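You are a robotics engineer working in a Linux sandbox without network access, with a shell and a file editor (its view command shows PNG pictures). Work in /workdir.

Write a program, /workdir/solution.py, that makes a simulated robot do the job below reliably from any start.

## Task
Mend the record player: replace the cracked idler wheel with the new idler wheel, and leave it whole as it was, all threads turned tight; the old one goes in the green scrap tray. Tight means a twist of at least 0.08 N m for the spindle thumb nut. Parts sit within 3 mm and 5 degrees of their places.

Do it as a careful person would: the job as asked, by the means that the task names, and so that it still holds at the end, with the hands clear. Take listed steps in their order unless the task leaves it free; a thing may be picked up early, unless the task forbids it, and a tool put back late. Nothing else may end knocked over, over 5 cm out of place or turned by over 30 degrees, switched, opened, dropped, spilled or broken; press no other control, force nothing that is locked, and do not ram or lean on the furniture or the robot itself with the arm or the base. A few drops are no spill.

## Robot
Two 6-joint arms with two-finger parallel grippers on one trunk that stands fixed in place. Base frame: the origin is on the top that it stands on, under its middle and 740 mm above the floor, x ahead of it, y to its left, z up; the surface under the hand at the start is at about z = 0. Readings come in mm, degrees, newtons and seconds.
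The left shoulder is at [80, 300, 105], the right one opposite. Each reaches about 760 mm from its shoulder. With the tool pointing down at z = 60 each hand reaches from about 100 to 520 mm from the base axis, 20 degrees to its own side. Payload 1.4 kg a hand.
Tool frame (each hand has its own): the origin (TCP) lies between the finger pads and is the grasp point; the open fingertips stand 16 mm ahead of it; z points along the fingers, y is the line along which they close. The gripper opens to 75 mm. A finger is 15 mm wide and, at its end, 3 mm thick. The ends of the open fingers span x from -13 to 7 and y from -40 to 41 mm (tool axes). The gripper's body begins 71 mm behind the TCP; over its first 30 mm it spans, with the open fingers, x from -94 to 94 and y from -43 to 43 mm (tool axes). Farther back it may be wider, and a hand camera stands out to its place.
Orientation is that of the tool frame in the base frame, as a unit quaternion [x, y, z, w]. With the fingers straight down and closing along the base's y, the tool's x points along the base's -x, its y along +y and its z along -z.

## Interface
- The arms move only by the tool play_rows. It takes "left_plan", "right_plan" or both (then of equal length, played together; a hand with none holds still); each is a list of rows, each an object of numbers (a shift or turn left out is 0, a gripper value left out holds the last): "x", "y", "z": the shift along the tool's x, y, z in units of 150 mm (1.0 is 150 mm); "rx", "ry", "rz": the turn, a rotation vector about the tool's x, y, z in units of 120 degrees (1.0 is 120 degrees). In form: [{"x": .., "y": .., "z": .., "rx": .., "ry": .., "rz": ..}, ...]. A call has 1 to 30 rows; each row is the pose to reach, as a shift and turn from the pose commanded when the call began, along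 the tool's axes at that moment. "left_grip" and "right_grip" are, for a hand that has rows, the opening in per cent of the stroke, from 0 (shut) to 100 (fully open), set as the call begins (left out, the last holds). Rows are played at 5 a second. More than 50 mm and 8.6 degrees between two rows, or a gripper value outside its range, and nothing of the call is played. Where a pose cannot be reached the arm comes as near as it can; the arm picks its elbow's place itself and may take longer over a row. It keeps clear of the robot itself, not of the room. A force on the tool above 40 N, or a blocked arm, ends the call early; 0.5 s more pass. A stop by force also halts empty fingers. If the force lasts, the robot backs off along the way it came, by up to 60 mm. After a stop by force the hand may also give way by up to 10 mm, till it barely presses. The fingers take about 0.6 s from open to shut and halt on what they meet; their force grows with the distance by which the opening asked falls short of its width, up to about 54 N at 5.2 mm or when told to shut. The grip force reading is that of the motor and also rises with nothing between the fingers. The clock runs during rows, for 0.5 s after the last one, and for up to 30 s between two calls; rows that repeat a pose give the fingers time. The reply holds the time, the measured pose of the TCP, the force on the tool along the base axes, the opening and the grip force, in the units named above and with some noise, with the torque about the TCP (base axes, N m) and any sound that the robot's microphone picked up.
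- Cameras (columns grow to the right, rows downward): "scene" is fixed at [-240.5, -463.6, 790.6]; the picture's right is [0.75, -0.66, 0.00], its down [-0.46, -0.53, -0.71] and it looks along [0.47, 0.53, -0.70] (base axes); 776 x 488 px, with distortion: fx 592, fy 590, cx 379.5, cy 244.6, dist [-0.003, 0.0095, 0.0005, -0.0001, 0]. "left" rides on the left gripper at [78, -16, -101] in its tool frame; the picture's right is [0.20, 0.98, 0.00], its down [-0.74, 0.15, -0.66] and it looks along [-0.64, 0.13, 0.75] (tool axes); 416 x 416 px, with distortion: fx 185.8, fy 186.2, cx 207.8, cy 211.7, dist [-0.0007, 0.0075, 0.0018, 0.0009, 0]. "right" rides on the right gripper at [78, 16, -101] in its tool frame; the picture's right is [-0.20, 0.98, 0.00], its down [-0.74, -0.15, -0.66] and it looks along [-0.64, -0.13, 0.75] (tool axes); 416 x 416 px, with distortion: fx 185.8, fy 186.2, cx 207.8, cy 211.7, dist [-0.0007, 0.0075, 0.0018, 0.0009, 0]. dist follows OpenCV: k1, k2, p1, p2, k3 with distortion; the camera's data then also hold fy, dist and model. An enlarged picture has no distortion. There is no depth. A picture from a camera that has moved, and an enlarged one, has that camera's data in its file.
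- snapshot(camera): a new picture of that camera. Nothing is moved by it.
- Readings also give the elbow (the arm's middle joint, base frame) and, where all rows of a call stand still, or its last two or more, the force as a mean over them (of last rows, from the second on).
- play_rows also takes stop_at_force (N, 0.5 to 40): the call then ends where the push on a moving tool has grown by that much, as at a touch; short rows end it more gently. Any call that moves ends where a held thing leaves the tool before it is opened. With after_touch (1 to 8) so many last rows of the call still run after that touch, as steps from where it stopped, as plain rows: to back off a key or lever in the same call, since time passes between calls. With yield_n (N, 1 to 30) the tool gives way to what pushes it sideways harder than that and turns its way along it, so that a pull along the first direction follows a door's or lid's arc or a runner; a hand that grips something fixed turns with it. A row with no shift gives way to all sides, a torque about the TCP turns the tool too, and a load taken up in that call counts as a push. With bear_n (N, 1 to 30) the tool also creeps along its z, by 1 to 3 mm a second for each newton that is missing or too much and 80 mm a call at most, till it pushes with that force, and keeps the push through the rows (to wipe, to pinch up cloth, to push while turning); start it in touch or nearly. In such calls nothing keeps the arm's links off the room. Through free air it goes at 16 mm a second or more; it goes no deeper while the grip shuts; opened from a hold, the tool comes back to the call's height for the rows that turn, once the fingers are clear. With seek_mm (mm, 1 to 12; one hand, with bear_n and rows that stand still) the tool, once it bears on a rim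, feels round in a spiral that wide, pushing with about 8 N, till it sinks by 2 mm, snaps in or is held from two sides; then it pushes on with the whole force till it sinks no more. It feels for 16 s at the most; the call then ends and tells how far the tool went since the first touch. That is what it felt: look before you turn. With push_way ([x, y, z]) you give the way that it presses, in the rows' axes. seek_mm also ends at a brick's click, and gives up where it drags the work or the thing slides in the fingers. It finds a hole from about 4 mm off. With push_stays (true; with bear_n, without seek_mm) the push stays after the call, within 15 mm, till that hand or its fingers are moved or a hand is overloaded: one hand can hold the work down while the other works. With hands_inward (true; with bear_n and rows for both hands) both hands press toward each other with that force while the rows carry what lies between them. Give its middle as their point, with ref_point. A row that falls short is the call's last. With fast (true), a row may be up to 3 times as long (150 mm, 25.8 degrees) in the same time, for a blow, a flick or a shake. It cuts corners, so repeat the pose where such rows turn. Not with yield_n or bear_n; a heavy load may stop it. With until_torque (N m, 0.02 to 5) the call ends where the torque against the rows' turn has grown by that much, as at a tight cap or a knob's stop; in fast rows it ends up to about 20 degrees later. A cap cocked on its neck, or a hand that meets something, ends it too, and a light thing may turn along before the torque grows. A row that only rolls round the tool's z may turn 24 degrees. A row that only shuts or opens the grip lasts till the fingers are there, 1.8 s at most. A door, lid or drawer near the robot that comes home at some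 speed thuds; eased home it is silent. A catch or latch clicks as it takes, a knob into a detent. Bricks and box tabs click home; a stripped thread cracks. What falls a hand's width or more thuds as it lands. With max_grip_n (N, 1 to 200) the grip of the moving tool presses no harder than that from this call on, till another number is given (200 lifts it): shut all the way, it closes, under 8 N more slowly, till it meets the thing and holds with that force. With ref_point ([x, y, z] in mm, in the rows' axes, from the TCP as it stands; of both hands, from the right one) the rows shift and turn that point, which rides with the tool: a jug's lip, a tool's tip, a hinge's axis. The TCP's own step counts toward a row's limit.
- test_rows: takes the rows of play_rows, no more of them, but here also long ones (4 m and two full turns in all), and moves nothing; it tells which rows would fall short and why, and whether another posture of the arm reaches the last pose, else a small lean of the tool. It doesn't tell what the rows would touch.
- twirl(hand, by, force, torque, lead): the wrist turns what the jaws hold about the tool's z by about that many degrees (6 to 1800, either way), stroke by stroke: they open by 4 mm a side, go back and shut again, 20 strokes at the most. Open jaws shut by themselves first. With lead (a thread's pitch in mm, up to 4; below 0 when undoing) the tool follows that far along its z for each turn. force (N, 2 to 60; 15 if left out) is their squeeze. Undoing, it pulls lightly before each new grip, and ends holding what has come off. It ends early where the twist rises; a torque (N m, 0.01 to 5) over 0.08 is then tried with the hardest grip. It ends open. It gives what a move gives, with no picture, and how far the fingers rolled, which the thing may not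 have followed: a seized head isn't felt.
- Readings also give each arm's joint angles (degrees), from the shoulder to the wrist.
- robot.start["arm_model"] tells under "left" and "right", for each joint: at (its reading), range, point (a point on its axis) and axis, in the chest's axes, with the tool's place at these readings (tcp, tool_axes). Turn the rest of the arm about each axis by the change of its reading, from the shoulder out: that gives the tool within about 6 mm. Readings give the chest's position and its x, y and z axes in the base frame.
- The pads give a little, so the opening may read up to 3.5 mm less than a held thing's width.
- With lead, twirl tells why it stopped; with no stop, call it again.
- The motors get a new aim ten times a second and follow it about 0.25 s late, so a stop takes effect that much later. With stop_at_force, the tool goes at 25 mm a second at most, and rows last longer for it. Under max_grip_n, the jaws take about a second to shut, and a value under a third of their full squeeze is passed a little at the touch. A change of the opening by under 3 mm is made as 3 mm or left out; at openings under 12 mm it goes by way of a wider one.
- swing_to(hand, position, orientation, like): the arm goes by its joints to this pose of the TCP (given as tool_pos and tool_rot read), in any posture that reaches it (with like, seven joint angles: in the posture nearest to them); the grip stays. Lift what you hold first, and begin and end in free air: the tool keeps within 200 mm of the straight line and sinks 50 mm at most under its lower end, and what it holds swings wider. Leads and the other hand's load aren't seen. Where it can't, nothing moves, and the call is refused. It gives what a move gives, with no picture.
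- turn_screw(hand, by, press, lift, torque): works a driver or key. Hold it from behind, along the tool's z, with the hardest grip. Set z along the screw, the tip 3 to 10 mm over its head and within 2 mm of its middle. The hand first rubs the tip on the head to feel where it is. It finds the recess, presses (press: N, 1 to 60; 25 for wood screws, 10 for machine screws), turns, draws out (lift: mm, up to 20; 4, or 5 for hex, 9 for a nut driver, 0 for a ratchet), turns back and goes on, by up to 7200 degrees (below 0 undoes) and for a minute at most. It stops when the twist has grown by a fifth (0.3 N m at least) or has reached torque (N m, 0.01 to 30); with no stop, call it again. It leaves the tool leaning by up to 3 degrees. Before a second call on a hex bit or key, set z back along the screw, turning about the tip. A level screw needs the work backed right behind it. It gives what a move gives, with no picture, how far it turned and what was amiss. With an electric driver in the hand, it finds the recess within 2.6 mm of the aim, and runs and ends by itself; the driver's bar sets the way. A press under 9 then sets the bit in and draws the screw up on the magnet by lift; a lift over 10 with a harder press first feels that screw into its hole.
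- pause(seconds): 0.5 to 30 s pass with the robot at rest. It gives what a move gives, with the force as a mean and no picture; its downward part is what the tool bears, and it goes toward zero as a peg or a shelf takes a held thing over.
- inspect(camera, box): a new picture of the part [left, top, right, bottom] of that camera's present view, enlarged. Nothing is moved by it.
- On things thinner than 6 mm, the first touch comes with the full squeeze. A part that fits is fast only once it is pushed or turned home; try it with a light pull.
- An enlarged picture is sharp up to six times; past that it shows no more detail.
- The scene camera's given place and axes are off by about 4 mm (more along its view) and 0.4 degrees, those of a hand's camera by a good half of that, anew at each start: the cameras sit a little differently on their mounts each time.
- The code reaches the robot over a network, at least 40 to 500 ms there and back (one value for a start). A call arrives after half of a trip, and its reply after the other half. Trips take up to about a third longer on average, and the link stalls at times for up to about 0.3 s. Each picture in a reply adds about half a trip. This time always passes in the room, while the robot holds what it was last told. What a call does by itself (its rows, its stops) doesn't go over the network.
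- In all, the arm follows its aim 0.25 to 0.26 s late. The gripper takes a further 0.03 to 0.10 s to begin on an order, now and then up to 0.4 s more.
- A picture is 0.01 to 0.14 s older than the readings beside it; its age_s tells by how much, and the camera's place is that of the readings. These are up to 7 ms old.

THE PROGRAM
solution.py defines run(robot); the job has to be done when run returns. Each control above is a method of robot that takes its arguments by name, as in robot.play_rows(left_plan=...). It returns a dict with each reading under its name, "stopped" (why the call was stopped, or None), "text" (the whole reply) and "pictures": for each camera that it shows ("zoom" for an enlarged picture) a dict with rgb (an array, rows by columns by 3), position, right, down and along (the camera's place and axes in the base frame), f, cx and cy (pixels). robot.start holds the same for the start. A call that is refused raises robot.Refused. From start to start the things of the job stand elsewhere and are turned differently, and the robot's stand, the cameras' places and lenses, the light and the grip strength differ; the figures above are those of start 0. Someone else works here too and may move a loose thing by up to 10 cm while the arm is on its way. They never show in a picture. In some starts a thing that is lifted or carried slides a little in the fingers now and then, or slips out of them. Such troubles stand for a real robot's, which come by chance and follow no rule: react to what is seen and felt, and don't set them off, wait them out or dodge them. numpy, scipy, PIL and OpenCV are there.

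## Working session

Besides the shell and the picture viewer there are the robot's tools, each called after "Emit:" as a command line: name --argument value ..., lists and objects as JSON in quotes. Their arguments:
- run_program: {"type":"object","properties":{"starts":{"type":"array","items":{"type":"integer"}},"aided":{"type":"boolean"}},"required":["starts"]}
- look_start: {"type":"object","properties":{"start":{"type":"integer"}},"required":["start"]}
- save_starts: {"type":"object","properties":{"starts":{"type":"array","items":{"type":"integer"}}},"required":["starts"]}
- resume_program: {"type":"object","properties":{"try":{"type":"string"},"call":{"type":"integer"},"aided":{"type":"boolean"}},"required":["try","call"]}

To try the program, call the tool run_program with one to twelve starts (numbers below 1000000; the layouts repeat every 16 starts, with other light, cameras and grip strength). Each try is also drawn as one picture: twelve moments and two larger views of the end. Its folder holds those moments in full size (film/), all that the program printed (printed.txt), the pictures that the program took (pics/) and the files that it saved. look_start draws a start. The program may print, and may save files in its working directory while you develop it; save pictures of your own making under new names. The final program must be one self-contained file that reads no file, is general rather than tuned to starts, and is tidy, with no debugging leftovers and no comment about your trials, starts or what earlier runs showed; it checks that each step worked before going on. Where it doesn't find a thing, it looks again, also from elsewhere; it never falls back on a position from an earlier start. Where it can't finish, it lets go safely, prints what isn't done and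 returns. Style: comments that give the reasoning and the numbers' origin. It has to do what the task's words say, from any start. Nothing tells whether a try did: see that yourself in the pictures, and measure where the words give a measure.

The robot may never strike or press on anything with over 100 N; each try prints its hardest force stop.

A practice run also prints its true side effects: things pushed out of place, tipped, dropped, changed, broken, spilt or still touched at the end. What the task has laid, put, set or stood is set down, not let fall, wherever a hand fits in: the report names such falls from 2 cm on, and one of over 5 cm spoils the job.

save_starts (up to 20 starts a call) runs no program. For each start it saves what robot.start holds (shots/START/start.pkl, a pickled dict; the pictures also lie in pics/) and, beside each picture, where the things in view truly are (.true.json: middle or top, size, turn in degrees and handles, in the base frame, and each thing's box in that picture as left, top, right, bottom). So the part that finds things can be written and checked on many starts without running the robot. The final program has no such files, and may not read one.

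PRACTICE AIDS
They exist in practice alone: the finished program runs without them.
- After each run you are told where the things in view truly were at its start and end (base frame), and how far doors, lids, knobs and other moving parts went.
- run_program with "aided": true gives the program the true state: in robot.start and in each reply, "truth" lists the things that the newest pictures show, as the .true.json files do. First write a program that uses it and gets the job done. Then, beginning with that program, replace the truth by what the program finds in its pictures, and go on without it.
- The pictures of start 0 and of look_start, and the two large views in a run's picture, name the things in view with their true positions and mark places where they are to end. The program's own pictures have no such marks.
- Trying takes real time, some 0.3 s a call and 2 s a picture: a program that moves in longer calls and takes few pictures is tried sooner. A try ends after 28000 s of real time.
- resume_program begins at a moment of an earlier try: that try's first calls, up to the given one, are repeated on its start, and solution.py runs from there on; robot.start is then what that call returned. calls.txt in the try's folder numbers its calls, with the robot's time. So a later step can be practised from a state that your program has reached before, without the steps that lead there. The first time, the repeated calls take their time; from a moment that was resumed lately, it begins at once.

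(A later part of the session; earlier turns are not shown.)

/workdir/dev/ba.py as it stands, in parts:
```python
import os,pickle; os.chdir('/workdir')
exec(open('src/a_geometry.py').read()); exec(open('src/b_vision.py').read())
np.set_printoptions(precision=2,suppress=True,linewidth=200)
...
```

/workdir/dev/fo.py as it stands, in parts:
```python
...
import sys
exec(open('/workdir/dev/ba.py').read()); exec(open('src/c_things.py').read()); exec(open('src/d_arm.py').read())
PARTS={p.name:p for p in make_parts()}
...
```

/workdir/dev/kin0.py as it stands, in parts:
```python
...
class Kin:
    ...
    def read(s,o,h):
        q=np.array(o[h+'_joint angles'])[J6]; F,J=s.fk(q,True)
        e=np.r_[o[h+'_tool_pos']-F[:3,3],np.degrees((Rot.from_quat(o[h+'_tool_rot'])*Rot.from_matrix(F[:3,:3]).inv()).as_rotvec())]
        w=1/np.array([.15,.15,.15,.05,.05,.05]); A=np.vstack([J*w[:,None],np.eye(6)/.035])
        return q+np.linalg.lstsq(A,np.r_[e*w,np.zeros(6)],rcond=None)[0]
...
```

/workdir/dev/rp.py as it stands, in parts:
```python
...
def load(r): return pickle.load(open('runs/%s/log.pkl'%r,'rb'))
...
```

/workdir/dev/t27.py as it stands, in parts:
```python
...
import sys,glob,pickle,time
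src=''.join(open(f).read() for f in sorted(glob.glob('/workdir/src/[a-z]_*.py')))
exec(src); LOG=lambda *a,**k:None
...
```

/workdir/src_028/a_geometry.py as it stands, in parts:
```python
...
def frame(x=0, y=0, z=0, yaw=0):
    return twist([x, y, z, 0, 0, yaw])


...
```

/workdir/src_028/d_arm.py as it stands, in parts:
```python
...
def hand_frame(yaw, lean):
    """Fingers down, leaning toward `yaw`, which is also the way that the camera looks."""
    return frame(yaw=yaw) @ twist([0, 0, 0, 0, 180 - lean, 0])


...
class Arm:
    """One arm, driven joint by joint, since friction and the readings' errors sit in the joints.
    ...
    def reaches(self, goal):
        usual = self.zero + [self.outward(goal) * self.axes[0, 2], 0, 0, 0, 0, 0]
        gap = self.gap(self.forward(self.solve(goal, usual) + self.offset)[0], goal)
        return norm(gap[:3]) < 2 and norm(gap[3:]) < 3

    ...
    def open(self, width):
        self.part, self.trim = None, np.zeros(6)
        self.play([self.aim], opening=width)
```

Emit:
run_program --starts '[113,114,115,116,117,118,119,120,121,123,124,125]' --aided true

```text
start 113: the program ran to its end; ended at 623 s after 485 calls; force stops 0; side effects: none; picture: runs/030_start113/film.png
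truly, at the start (base frame, mm): portable record player middle [224.0, 50.0, 56.0], turned -60.0 degrees; new idler wheel middle [36.0, -159.0, 5.0], turned -87.0 degrees; turntable platter middle [211.0, 80.0, 82.0], turned -60.0 degrees; spindle thumb nut middle [211.0, 80.0, 108.0], turned -60.0 degrees; scrap top [263.0, -175.0, 4.0], turned -90.0 degrees; tent card middle [428.0, -400.0, 25.0], turned -90.0 degrees; green scrap tray middle [263.0, -175.0, 11.0], turned -90.0 degrees; finished oil lamp middle [448.0, -520.0, 111.0], turned -120.0 degrees; shade ring middle [208.0, -390.0, 5.0], turned -70.0 degrees; leaflet middle [514.0, -49.0, 133.0], turned -84.0 degrees; china lamp font middle [178.0, -580.0, 48.0], turned -90.0 degrees; lamp burner middle [81.0, -446.0, 20.0], turned 50.0 degrees
truly, at the end (base frame, mm): portable record player middle [224.0, 51.0, 56.0], turned -60.0 degrees; turntable platter middle [211.0, 81.0, 82.0], turned -61.0 degrees; spindle thumb nut middle [211.0, 80.0, 108.0], turned -29.0 degrees; cracked idler wheel middle [259.0, -177.0, 9.0], turned -146.0 degrees; scrap top [263.0, -175.0, 4.0], turned -90.0 degrees; shade ring middle [208.0, -390.0, 5.0], turned -70.0 degrees; green scrap tray middle [263.0, -175.0, 11.0], turned -90.0 degrees; tent card middle [428.0, -400.0, 25.0], turned -90.0 degrees; lamp burner middle [81.0, -446.0, 20.0], turned 50.0 degrees; finished oil lamp middle [448.0, -520.0, 111.0], turned -120.0 degrees; china lamp font middle [178.0, -580.0, 48.0], turned -90.0 degrees; leaflet middle [514.0, -49.0, 133.0], turned -84.0 degrees
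The record player is mended.

start 114: the program ran to its end; ended at 574 s after 447 calls; force stops 0; side effects: none; picture: runs/030_start114/film.png
truly, at the start (base frame, mm): portable record player middle [250.0, 95.0, 56.0], turned -82.0 degrees; new idler wheel middle [61.0, -89.0, 5.0], turned -78.0 degrees; turntable platter middle [249.0, 128.0, 82.0], turned -82.0 degrees; spindle thumb nut middle [249.0, 128.0, 108.0], turned -82.0 degrees; scrap top [263.0, -175.0, 4.0], turned -90.0 degrees; tent card middle [428.0, -400.0, 25.0], turned -90.0 degrees; green scrap tray middle [263.0, -175.0, 11.0], turned -90.0 degrees; finished oil lamp middle [448.0, -520.0, 111.0], turned -120.0 degrees; shade ring middle [208.0, -390.0, 5.0], turned -70.0 degrees; leaflet middle [506.0, 64.0, 133.0], turned -85.0 degrees
truly, at the end (base frame, mm): portable record player middle [250.0, 95.0, 56.0], turned -82.0 degrees; turntable platter middle [249.0, 128.0, 82.0], turned -93.0 degrees; spindle thumb nut middle [249.0, 128.0, 108.0], turned -13.0 degrees; cracked idler wheel middle [256.0, -178.0, 9.0], turned -139.0 degrees; scrap top [263.0, -175.0, 4.0], turned -90.0 degrees; shade ring middle [208.0, -390.0, 5.0], turned -70.0 degrees; green scrap tray middle [263.0, -175.0, 11.0], turned -90.0 degrees; tent card middle [428.0, -400.0, 25.0], turned -90.0 degrees; finished oil lamp middle [448.0, -520.0, 111.0], turned -120.0 degrees; china lamp font middle [178.0, -580.0, 48.0], turned -90.0 degrees; leaflet middle [506.0, 64.0, 133.0], turned -85.0 degrees
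The record player is mended.

start 115: the program ran to its end; ended at 596 s after 432 calls; force stops 0; side effects: none; picture: runs/030_start115/film.png
truly, at the start (base frame, mm): portable record player middle [197.0, 85.0, 56.0], turned -102.0 degrees; new idler wheel middle [139.0, -185.0, 5.0], turned -51.0 degrees; turntable platter middle [208.0, 116.0, 82.0], turned -102.0 degrees; spindle thumb nut middle [208.0, 116.0, 108.0], turned -102.0 degrees; scrap top [263.0, -175.0, 4.0], turned -90.0 degrees; green scrap tray middle [263.0, -175.0, 11.0], turned -90.0 degrees; shade ring middle [208.0, -390.0, 5.0], turned -70.0 degrees; tent card middle [428.0, -400.0, 25.0], turned -90.0 degrees; finished oil lamp middle [448.0, -520.0, 111.0], turned -120.0 degrees; lamp burner middle [81.0, -446.0, 20.0], turned 50.0 degrees; leaflet middle [455.0, -35.0, 133.0], turned -96.0 degrees; china lamp font middle [178.0, -580.0, 48.0], turned -90.0 degrees
truly, at the end (base frame, mm): portable record player middle [197.0, 85.0, 56.0], turned -102.0 degrees; turntable platter middle [207.0, 116.0, 82.0], turned -103.0 degrees; spindle thumb nut middle [208.0, 116.0, 108.0], turned -49.0 degrees; cracked idler wheel middle [254.0, -179.0, 9.0], turned -147.0 degrees; scrap top [263.0, -175.0, 4.0], turned -90.0 degrees; shade ring middle [208.0, -390.0, 5.0], turned -70.0 degrees; green scrap tray middle [263.0, -175.0, 11.0], turned -90.0 degrees; tent card middle [428.0, -400.0, 25.0], turned -90.0 degrees; lamp burner middle [81.0, -446.0, 20.0], turned 50.0 degrees; finished oil lamp middle [448.0, -520.0, 111.0], turned -120.0 degrees; china lamp font middle [178.0, -580.0, 48.0], turned -90.0 degrees; leaflet middle [455.0, -35.0,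 133.0], turned -96.0 degrees
The record player is mended.

start 116: the program ran to its end; ended at 469 s after 483 calls; force stops 0; side effects: none; picture: runs/030_start116/film.png
truly, at the start (base frame, mm): portable record player middle [249.0, 72.0, 56.0], turned -103.0 degrees; new idler wheel middle [152.0, -244.0, 5.0], turned -78.0 degrees; turntable platter middle [260.0, 103.0, 82.0], turned -103.0 degrees; spindle thumb nut middle [260.0, 103.0, 108.0], turned -103.0 degrees; scrap top [263.0, -175.0, 4.0], turned -90.0 degrees; tent card middle [428.0, -400.0, 25.0], turned -90.0 degrees; green scrap tray middle [263.0, -175.0, 11.0], turned -90.0 degrees; finished oil lamp middle [448.0, -520.0, 111.0], turned -120.0 degrees; shade ring middle [208.0, -390.0, 5.0], turned -70.0 degrees; leaflet middle [501.0, -5.0, 133.0], turned -91.0 degrees; china lamp font middle [178.0, -580.0, 48.0], turned -90.0 degrees; lamp burner middle [81.0, -446.0, 20.0], turned 50.0 degrees
truly, at the end (base frame, mm): portable record player middle [249.0, 72.0, 56.0], turned -103.0 degrees; turntable platter middle [260.0, 103.0, 82.0], turned -104.0 degrees; spindle thumb nut middle [362.0, 290.0, 12.0], turned 82.0 degrees; cracked idler wheel middle [255.0, -178.0, 9.0], turned -149.0 degrees; scrap top [263.0, -175.0, 4.0], turned -90.0 degrees; shade ring middle [208.0, -390.0, 5.0], turned -70.0 degrees; green scrap tray middle [263.0, -175.0, 11.0], turned -90.0 degrees; tent card middle [428.0, -400.0, 25.0], turned -90.0 degrees; lamp burner middle [81.0, -446.0, 20.0], turned 50.0 degrees; finished oil lamp middle [448.0, -520.0, 111.0], turned -120.0 degrees; china lamp font middle [178.0, -580.0, 48.0], turned -90.0 degrees; leaflet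 middle [501.0, -5.0, 133.0], turned -91.0 degrees
Stopped, since the thumb nut is not to be found.  Not done: screw the thumb nut tight; take the hands clear.

start 117: the program ran to its end; ended at 535 s after 462 calls; force stops 0; side effects: none; picture: runs/030_start117/film.png
truly, at the start (base frame, mm): portable record player middle [269.0, 64.0, 56.0], turned -94.0 degrees; new idler wheel middle [143.0, -203.0, 5.0], turned -115.0 degrees; turntable platter middle [275.0, 95.0, 82.0], turned -94.0 degrees; spindle thumb nut middle [275.0, 95.0, 108.0], turned -94.0 degrees; scrap top [263.0, -175.0, 4.0], turned -90.0 degrees; tent card middle [428.0, -400.0, 25.0], turned -90.0 degrees; green scrap tray middle [263.0, -175.0, 11.0], turned -90.0 degrees; finished oil lamp middle [448.0, -520.0, 111.0], turned -120.0 degrees; shade ring middle [208.0, -390.0, 5.0], turned -70.0 degrees; leaflet middle [506.0, -46.0, 133.0], turned -86.0 degrees; china lamp font middle [178.0, -580.0, 48.0], turned -90.0 degrees; lamp burner middle [81.0, -446.0, 20.0], turned 50.0 degrees
truly, at the end (base frame, mm): portable record player middle [269.0, 64.0, 56.0], turned -94.0 degrees; turntable platter middle [275.0, 96.0, 82.0], turned -93.0 degrees; spindle thumb nut middle [275.0, 95.0, 108.0], turned -71.0 degrees; cracked idler wheel middle [257.0, -178.0, 9.0], turned -147.0 degrees; scrap top [263.0, -175.0, 4.0], turned -90.0 degrees; shade ring middle [208.0, -390.0, 5.0], turned -70.0 degrees; green scrap tray middle [263.0, -175.0, 11.0], turned -90.0 degrees; tent card middle [428.0, -400.0, 25.0], turned -90.0 degrees; lamp burner middle [81.0, -446.0, 20.0], turned 50.0 degrees; finished oil lamp middle [448.0, -520.0, 111.0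], turned -120.0 degrees; china lamp font middle [178.0, -580.0, 48.0], turned -90.0 degrees; leaflet middle [506.0, -46.0, 133.0], turned -86.0 degrees
The record player is mended.

start 118: the program ran to its end; ended at 677 s after 469 calls; force stops 0; side effects: none; picture: runs/030_start118/film.png
truly, at the start (base frame, mm): portable record player middle [270.0, 41.0, 56.0], turned -77.0 degrees; new idler wheel middle [157.0, -227.0, 5.0], turned -75.0 degrees; turntable platter middle [267.0, 73.0, 82.0], turned -77.0 degrees; spindle thumb nut middle [267.0, 73.0, 108.0], turned -77.0 degrees; scrap top [263.0, -175.0, 4.0], turned -90.0 degrees; tent card middle [428.0, -400.0, 25.0], turned -90.0 degrees; green scrap tray middle [263.0, -175.0, 11.0], turned -90.0 degrees; finished oil lamp middle [448.0, -520.0, 111.0], turned -120.0 degrees; shade ring middle [208.0, -390.0, 5.0], turned -70.0 degrees; leaflet middle [517.0, 42.0, 133.0], turned -90.0 degrees; china lamp font middle [178.0, -580.0, 48.0], turned -90.0 degrees; lamp burner middle [81.0, -446.0, 20.0], turned 50.0 degrees
truly, at the end (base frame, mm): portable record player middle [270.0, 41.0, 56.0], turned -77.0 degrees; turntable platter middle [267.0, 74.0, 82.0], turned -78.0 degrees; spindle thumb nut middle [267.0, 73.0, 108.0], turned -21.0 degrees; cracked idler wheel middle [259.0, -179.0, 9.0], turned -148.0 degrees; scrap top [263.0, -175.0, 4.0], turned -90.0 degrees; shade ring middle [208.0, -390.0, 5.0], turned -70.0 degrees; green scrap tray middle [263.0, -175.0, 11.0], turned -90.0 degrees; tent card middle [428.0, -400.0, 25.0], turned -90.0 degrees; lamp burner middle [81.0, -446.0, 20.0], turned 50.0 degrees; finished oil lamp middle [448.0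, -520.0, 111.0], turned -120.0 degrees; china lamp font middle [178.0, -580.0, 48.0], turned -90.0 degrees; leaflet middle [517.0, 42.0, 133.0], turned -90.0 degrees
The record player is mended.

start 119: the program ran to its end; ended at 579 s after 501 calls; force stops 0; side effects: none; picture: runs/030_start119/film.png
truly, at the start (base frame, mm): portable record player middle [248.0, 51.0, 56.0], turned -76.0 degrees; new idler wheel middle [70.0, -85.0, 5.0], turned -66.0 degrees; turntable platter middle [245.0, 83.0, 82.0], turned -76.0 degrees; spindle thumb nut middle [245.0, 83.0, 108.0], turned -76.0 degrees; scrap top [263.0, -175.0, 4.0], turned -90.0 degrees; tent card middle [428.0, -400.0, 25.0], turned -90.0 degrees; green scrap tray middle [263.0, -175.0, 11.0], turned -90.0 degrees; finished oil lamp middle [448.0, -520.0, 111.0], turned -120.0 degrees; leaflet middle [522.0, -99.0, 133.0], turned -93.0 degrees; shade ring middle [208.0, -390.0, 5.0], turned -70.0 degrees; china lamp font middle [178.0, -580.0, 48.0], turned -90.0 degrees; lamp burner middle [81.0, -446.0, 20.0], turned 50.0 degrees
truly, at the end (base frame, mm): portable record player middle [248.0, 51.0, 56.0], turned -76.0 degrees; turntable platter middle [245.0, 84.0, 82.0], turned -78.0 degrees; spindle thumb nut middle [245.0, 83.0, 108.0], turned -54.0 degrees; cracked idler wheel middle [257.0, -178.0, 9.0], turned -140.0 degrees; scrap top [263.0, -176.0, 4.0], turned -90.0 degrees; shade ring middle [208.0, -390.0, 5.0], turned -70.0 degrees; green scrap tray middle [263.0, -176.0, 11.0], turned -90.0 degrees; tent card middle [428.0, -400.0, 25.0], turned -90.0 degrees; lamp burner middle [81.0, -446.0, 20.0], turned 50.0 degrees; finished oil lamp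 middle [448.0, -520.0, 111.0], turned -120.0 degrees; china lamp font middle [178.0, -580.0, 48.0], turned -90.0 degrees; leaflet middle [522.0, -99.0, 133.0], turned -93.0 degrees
The record player is mended.

start 120: the program ran to its end; ended at 623 s after 521 calls; force stops 0; side effects: none; picture: runs/030_start120/film.png
truly, at the start (base frame, mm): portable record player middle [220.0, 53.0, 56.0], turned -82.0 degrees; new idler wheel middle [48.0, -115.0, 5.0], turned -99.0 degrees; turntable platter middle [220.0, 85.0, 82.0], turned -82.0 degrees; spindle thumb nut middle [220.0, 85.0, 108.0], turned -82.0 degrees; scrap top [263.0, -175.0, 4.0], turned -90.0 degrees; tent card middle [428.0, -400.0, 25.0], turned -90.0 degrees; green scrap tray middle [263.0, -175.0, 11.0], turned -90.0 degrees; finished oil lamp middle [448.0, -520.0, 111.0], turned -120.0 degrees; shade ring middle [208.0, -390.0, 5.0], turned -70.0 degrees; leaflet middle [461.0, 79.0, 133.0], turned -88.0 degrees; china lamp font middle [178.0, -580.0, 48.0], turned -90.0 degrees; lamp burner middle [81.0, -446.0, 20.0], turned 50.0 degrees
truly, at the end (base frame, mm): portable record player middle [220.0, 53.0, 56.0], turned -82.0 degrees; turntable platter middle [220.0, 85.0, 82.0], turned -84.0 degrees; spindle thumb nut middle [220.0, 85.0, 108.0], turned -35.0 degrees; cracked idler wheel middle [259.0, -178.0, 9.0], turned -152.0 degrees; scrap top [263.0, -175.0, 4.0], turned -90.0 degrees; shade ring middle [208.0, -390.0, 5.0], turned -70.0 degrees; green scrap tray middle [263.0, -175.0, 11.0], turned -90.0 degrees; tent card middle [428.0, -400.0, 25.0], turned -90.0 degrees; lamp burner middle [81.0, -446.0, 20.0], turned 50.0 degrees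; finished oil lamp middle [448.0, -520.0, 111.0], turned -120.0 degrees; leaflet middle [461.0, 79.0, 133.0], turned -88.0 degrees; china lamp font middle [178.0, -580.0, 48.0], turned -90.0 degrees
The record player is mended.

start 121: the program ran to its end; ended at 686 s after 517 calls; force stops 0; side effects: none; picture: runs/030_start121/film.png
truly, at the start (base frame, mm): portable record player middle [230.0, 65.0, 56.0], turned -59.0 degrees; new idler wheel middle [142.0, -203.0, 5.0], turned -107.0 degrees; turntable platter middle [217.0, 95.0, 82.0], turned -59.0 degrees; spindle thumb nut middle [217.0, 95.0, 108.0], turned -59.0 degrees; tent card middle [428.0, -400.0, 25.0], turned -90.0 degrees; green scrap tray middle [263.0, -175.0, 11.0], turned -90.0 degrees; finished oil lamp middle [448.0, -520.0, 111.0], turned -120.0 degrees; leaflet middle [522.0, 83.0, 133.0], turned -91.0 degrees; shade ring middle [208.0, -390.0, 5.0], turned -70.0 degrees
truly, at the end (base frame, mm): portable record player middle [230.0, 65.0, 56.0], turned -59.0 degrees; turntable platter middle [217.0, 95.0, 82.0], turned -60.0 degrees; spindle thumb nut middle [217.0, 95.0, 108.0], turned 4.0 degrees; cracked idler wheel middle [255.0, -180.0, 9.0], turned -145.0 degrees; scrap top [263.0, -175.0, 4.0], turned -90.0 degrees; shade ring middle [208.0, -390.0, 5.0], turned -70.0 degrees; green scrap tray middle [263.0, -175.0, 11.0], turned -90.0 degrees; tent card middle [428.0, -400.0, 25.0], turned -90.0 degrees; finished oil lamp middle [448.0, -520.0, 111.0], turned -120.0 degrees; china lamp font middle [178.0, -580.0, 48.0], turned -90.0 degrees; leaflet middle [522.0, 83.0, 133.0], turned -91.0 degrees
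The record player is mended.

start 123: the program ran to its end; ended at 673 s after 591 calls; force stops 0; side effects: none; picture: runs/030_start123/film.png
truly, at the start (base frame, mm): portable record player middle [198.0, 69.0, 56.0], turned -74.0 degrees; new idler wheel middle [53.0, -152.0, 5.0], turned -57.0 degrees; turntable platter middle [192.0, 101.0, 82.0], turned -74.0 degrees; spindle thumb nut middle [192.0, 101.0, 108.0], turned -74.0 degrees; scrap top [263.0, -175.0, 4.0], turned -90.0 degrees; tent card middle [428.0, -400.0, 25.0], turned -90.0 degrees; leaflet middle [503.0, 107.0, 133.0], turned -97.0 degrees; green scrap tray middle [263.0, -175.0, 11.0], turned -90.0 degrees; finished oil lamp middle [448.0, -520.0, 111.0], turned -120.0 degrees; shade ring middle [208.0, -390.0, 5.0], turned -70.0 degrees; china lamp font middle [178.0, -580.0, 48.0], turned -90.0 degrees; lamp burner middle [81.0, -446.0, 20.0], turned 50.0 degrees
truly, at the end (base frame, mm): portable record player middle [198.0, 69.0, 56.0], turned -74.0 degrees; turntable platter middle [193.0, 101.0, 82.0], turned -85.0 degrees; spindle thumb nut middle [193.0, 101.0, 108.0], turned -26.0 degrees; cracked idler wheel middle [257.0, -180.0, 9.0], turned -146.0 degrees; scrap top [263.0, -175.0, 4.0], turned -90.0 degrees; shade ring middle [208.0, -390.0, 5.0], turned -70.0 degrees; green scrap tray middle [263.0, -175.0, 11.0], turned -90.0 degrees; tent card middle [428.0, -400.0, 25.0], turned -90.0 degrees; lamp burner middle [81.0, -446.0, 20.0], turned 50.0 degrees; china lamp font middle [178.0, -580.0, 48.0], turned -90.0 degrees; finished oil lamp middle [448.0, -520.0, 111.0], turned -120.0 degrees; leaflet middle [503.0, 107.0, 133.0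], turned -97.0 degrees
The record player is mended.

start 124: the program ran to its end; ended at 593 s after 480 calls; force stops 0; side effects: none; picture: runs/030_start124/film.png
truly, at the start (base frame, mm): portable record player middle [293.0, 57.0, 56.0], turned -90.0 degrees; new idler wheel middle [129.0, -124.0, 5.0], turned -94.0 degrees; turntable platter middle [297.0, 89.0, 82.0], turned -90.0 degrees; spindle thumb nut middle [297.0, 89.0, 108.0], turned -90.0 degrees; scrap top [263.0, -175.0, 4.0], turned -90.0 degrees; tent card middle [428.0, -400.0, 25.0], turned -90.0 degrees; green scrap tray middle [263.0, -175.0, 11.0], turned -90.0 degrees; finished oil lamp middle [448.0, -520.0, 111.0], turned -120.0 degrees; shade ring middle [208.0, -390.0, 5.0], turned -70.0 degrees; leaflet middle [537.0, 84.0, 133.0], turned -91.0 degrees; china lamp font middle [178.0, -580.0, 48.0], turned -90.0 degrees; lamp burner middle [81.0, -446.0, 20.0], turned 50.0 degrees
truly, at the end (base frame, mm): portable record player middle [293.0, 57.0, 56.0], turned -90.0 degrees; turntable platter middle [297.0, 89.0, 82.0], turned -89.0 degrees; spindle thumb nut middle [297.0, 89.0, 108.0], turned -46.0 degrees; cracked idler wheel middle [256.0, -179.0, 9.0], turned -150.0 degrees; scrap top [263.0, -175.0, 4.0], turned -90.0 degrees; shade ring middle [208.0, -390.0, 5.0], turned -70.0 degrees; green scrap tray middle [263.0, -175.0, 11.0], turned -90.0 degrees; tent card middle [428.0, -400.0, 25.0], turned -90.0 degrees; lamp burner middle [81.0, -446.0, 20.0], turned 50.0 degrees; finished oil lamp middle [448.0, -520.0, 111.0], turned -120.0 degrees; china lamp font middle [178.0, -580.0, 48.0], turned -90.0 degrees; leaflet middle [537.0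, 84.0, 133.0], turned -91.0 degrees
The record player is mended.

start 125: the program ran to its end; ended at 726 s after 556 calls; force stops 0; side effects: none; picture: runs/030_start125/film.png
truly, at the start (base frame, mm): portable record player middle [214.0, 34.0, 56.0], turned -87.0 degrees; new idler wheel middle [135.0, -194.0, 5.0], turned -125.0 degrees; turntable platter middle [216.0, 66.0, 82.0], turned -87.0 degrees; spindle thumb nut middle [216.0, 66.0, 108.0], turned -87.0 degrees; scrap top [263.0, -175.0, 4.0], turned -90.0 degrees; tent card middle [428.0, -400.0, 25.0], turned -90.0 degrees; green scrap tray middle [263.0, -175.0, 11.0], turned -90.0 degrees; finished oil lamp middle [448.0, -520.0, 111.0], turned -120.0 degrees; shade ring middle [208.0, -390.0, 5.0], turned -70.0 degrees; leaflet middle [495.0, -19.0, 133.0], turned -82.0 degrees; china lamp font middle [178.0, -580.0, 48.0], turned -90.0 degrees; lamp burner middle [81.0, -446.0, 20.0], turned 50.0 degrees
truly, at the end (base frame, mm): portable record player middle [214.0, 34.0, 56.0], turned -87.0 degrees; turntable platter middle [217.0, 66.0, 82.0], turned -88.0 degrees; spindle thumb nut middle [216.0, 66.0, 108.0], turned -85.0 degrees; cracked idler wheel middle [255.0, -178.0, 9.0], turned -145.0 degrees; scrap top [263.0, -175.0, 4.0], turned -90.0 degrees; shade ring middle [208.0, -390.0, 5.0], turned -70.0 degrees; green scrap tray middle [263.0, -175.0, 11.0], turned -90.0 degrees; tent card middle [428.0, -400.0, 25.0], turned -90.0 degrees; lamp burner middle [81.0, -446.0, 20.0], turned 50.0 degrees; finished oil lamp middle [448.0, -520.0, 111.0], turned -120.0 degrees; china lamp font middle [178.0, -580.0, 48.0], turned -90.0 degrees; leaflet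 middle [495.0, -19.0, 133.0], turned -82.0 degrees
The record player is mended.
```

```bash
cd /workdir; for d in runs/030_*; do echo "${d##*/}: $(grep SETBACK $d/log.txt | cut -d' ' -f1,4- | tr '\n' ';')"; done; python3 - <<'E'
import pickle
d=pickle.load(open('/workdir/runs/030_start116/log.pkl','rb'))
last=None
for i,(n,k,o) in enumerate(d['calls']):
    if o.get('truth'):
        t=[t for t in o['truth'] if 'nut' in t['name']]
        if t and i>80:
            s=(t[0]['centre'],t[0]['tilt'])
            if s!=last: print(i,n,s,o.get('left_tool_pos'),o.get('left_gripper_width'),o.get('stopped'))
            last=s
print({k:v[0] for k,v in d['cp'].items()})
E
```

```text
030_start113: 
030_start114: 
030_start115: 
030_start116: 419 the thumb nut slipped out of the fingers;
030_start117: 
030_start118: 
030_start119: 
030_start120: 236 the arm's own body is in its way;251 the arm's own body is in its way;
030_start121: 
030_start123: 232 the hand does not get to the new wheel;
030_start124: 330 the platter is not home;
030_start125: 193 the new wheel is not where it was;
81 play_rows ([260.0, 103.0, 113.0], 0) [258.0, 91.8, 131.7] 23.6 None
87 play_rows ([260.0, 103.0, 114.0], 0) [259.6, 93.9, 133.2] 22.4 None
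95 play_rows ([259.0, 101.0, 119.0], 2) [257.0, 91.6, 138.4] 23.6 None
96 play_rows ([260.0, 101.0, 129.0], 2) [257.8, 91.0, 149.0] 23.6 None
97 play_rows ([260.0, 101.0, 141.0], 1) [258.0, 91.2, 160.2] 23.6 None
99 play_rows ([342.0, 224.0, 24.0], 1) [341.9, 218.9, 40.8] 23.6 None
100 inspect ([343.0, 224.0, 24.0], 1) None None None
101 play_rows ([342.0, 222.0, 14.0], 1) [342.0, 217.1, 30.6] 23.6 None
102 play_rows ([340.0, 222.0, 6.0], 0) [340.5, 217.1, 21.3] 23.5 None
418 play_rows ([339.0, 222.0, 20.0], 0) [339.0, 216.8, 37.7] 23.1 None
419 play_rows ([362.0, 290.0, 12.0], 90) [335.8, 202.8, 164.3] 0.0 stopped in row 7 (left hand): the held thing left the tool; the commanded pose is now the measured one
{0: 0, 6: 1, 23: 2, 105: 3, 127: 4, 150: 5, 189: 6, 334: 7, 369: 8, 402: 9}
```

```bash
cd /workdir && cat dev/rp.py | head -30; cat > /tmp/k.py <<'E'
import pickle,sys
src=''.join(open('/workdir/src/'+f).read() for f in ('a_geometry.py','b_vision.py','c_things.py','d_arm.py'))
exec(src)
d=pickle.load(open('/workdir/runs/030_start116/log.pkl','rb'))
class R: start=d['calls'][0][2]
a=Arm(R,'left'); print(a.range)
for rad in (170,200,240,280,320,360):
  for z in (22,45):
    out=[]
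    for roll in range(-100,101,20):
        ok=[l for l in range(-60,61,2) if a.reaches(frame(60+rad,300,z)@hand_frame(roll,l))]
        out.append('%d:%s'%(roll,(min(ok),max(ok)) if ok else None))
    print(rad,z,' '.join(out).replace(', ',','))
E
python3 /tmp/k.py
```

```text
# offline replay: exec this, then job=replay(RUN[,checkpoint call]) ; recorded replies are fed in order
import os,pickle,glob,sys,traceback,copy; os.chdir('/workdir')
for _f in sorted(glob.glob('src/[a-z]_*.py')): exec(compile(open(_f).read(),_f,'exec'))
np.set_printoptions(precision=2,suppress=True,linewidth=200)
def load(r): return pickle.load(open('runs/%s/log.pkl'%r,'rb'))
class End(Exception): pass
_S=dict(n=0,quiet=False)
def LOG(*a,pic=None,**k):
    if not _S['quiet']: print(_S['n'],*a)
def CHECKPOINT(job,tag): pass
class Fake:
    class Refused(Exception): pass
    def __init__(s,L,n,stop): s.L=L; s.start=L['calls'][0][2]; _S['n']=n; s.stop=stop
    def __getattr__(s,name):
        def call(**k):
            _S['n']+=1; n=_S['n']
            if n>=len(s.L['calls']) or n>s.stop or s.L['calls'][n][0]!=name: raise End(n,name)
            return s.L['calls'][n][2]
        return call
def restore(r,n,stop=1e9):
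    L=load(r); job=Job(Fake(L,n,stop)); tag,st=L['cp'][n]
    things={t.name:t for t in (job.player,job.tray,*job.parts)}
    for k,v in st['things'].items(): things[k].__dict__.update(v)
    for k,v in st['arms'].items(): job.arms[k].__dict__.update(v); job.arms[k].part=things.get(v['part'])
    job.__dict__.update(st['job']); return job,tag
def replay(r,n=0,stop=1e9):
    job,tag=restore(r,n,stop)
    try: job.mend(tag)
    except End as e: print('end',e)
    except (Setback,Trouble) as e: print('failed',e)
[[-148.  173.]
 [ -88.  118.]
 [   2.  175.]
 [ -88.   88.]
 [   2.  178.]
 [-118.  118.]]
170 22 -100:(-60,34) -80:(-60,50) -60:(-60,60) -40:(-60,60) -20:(-56,60) 0:(-54,56) 20:(-56,60) 40:(-60,60) 60:(-60,60) 80:(-60,50) 100:(-60,34)
170 45 -100:(-60,34) -80:(-60,50) -60:(-60,60) -40:(-56,60) -20:(-50,60) 0:(-48,60) 20:(-50,60) 40:(-56,60) 60:(-60,60) 80:(-60,50) 100:(-60,34)
200 22 -100:(-60,36) -80:(-60,54) -60:(-60,60) -40:(-56,60) -20:(-50,60) 0:(-48,58) 20:(-50,60) 40:(-56,60) 60:(-60,60) 80:(-60,54) 100:(-60,36)
200 45 -100:(-60,36) -80:(-60,54) -60:(-60,60) -40:(-50,60) -20:(-44,60) 0:(-42,60) 20:(-44,60) 40:(-50,60) 60:(-60,60) 80:(-60,54) 100:(-60,36)
240 22 -100:(-60,38) -80:(-60,58) -60:(-60,60) -40:(-48,60) -20:(-42,60) 0:(-40,60) 20:(-42,60) 40:(-48,60) 60:(-60,60) 80:(-60,58) 100:(-60,38)
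240 45 -100:(-60,38) -80:(-60,58) -60:(-54,60) -40:(-44,60) -20:(-38,60) 0:(-36,60) 20:(-38,60) 40:(-44,60) 60:(-54,60) 80:(-60,58) 100:(-60,38)
280 22 -100:(-60,40) -80:(-60,60) -60:(-52,60) -40:(-42,60) -20:(-36,60) 0:(-34,60) 20:(-36,60) 40:(-42,60) 60:(-52,60) 80:(-60,60) 100:(-60,40)
280 45 -100:(-60,40) -80:(-60,60) -60:(-48,60) -40:(-36,60) -20:(-30,60) 0:(-30,60) 20:(-30,60) 40:(-36,60) 60:(-48,60) 80:(-60,60) 100:(-60,40)
320 22 -100:(-60,42) -80:(-60,60) -60:(-46,60) -40:(-34,60) -20:(-28,60) 0:(-26,60) 20:(-28,60) 40:(-34,60) 60:(-46,60) 80:(-60,60) 100:(-60,42)
320 45 -100:(-60,42) -80:(-60,60) -60:(-42,60) -40:(-30,60) -20:(-24,60) 0:(-24,60) 20:(-24,60) 40:(-30,60) 60:(-42,60) 80:(-60,60) 100:(-60,42)
360 22 -100:(-60,44) -80:(-60,60) -60:(-38,60) -40:(-26,60) -20:(-22,60) 0:(-20,60) 20:(-22,60) 40:(-26,60) 60:(-38,60) 80:(-60,60) 100:(-60,44)
360 45 -100:(-60,44) -80:(-56,60) -60:(-34,60) -40:(-24,60) -20:(-18,60) 0:(-18,60) 20:(-18,60) 40:(-24,60) 60:(-34,60) 80:(-56,60) 100:(-60,44)
```

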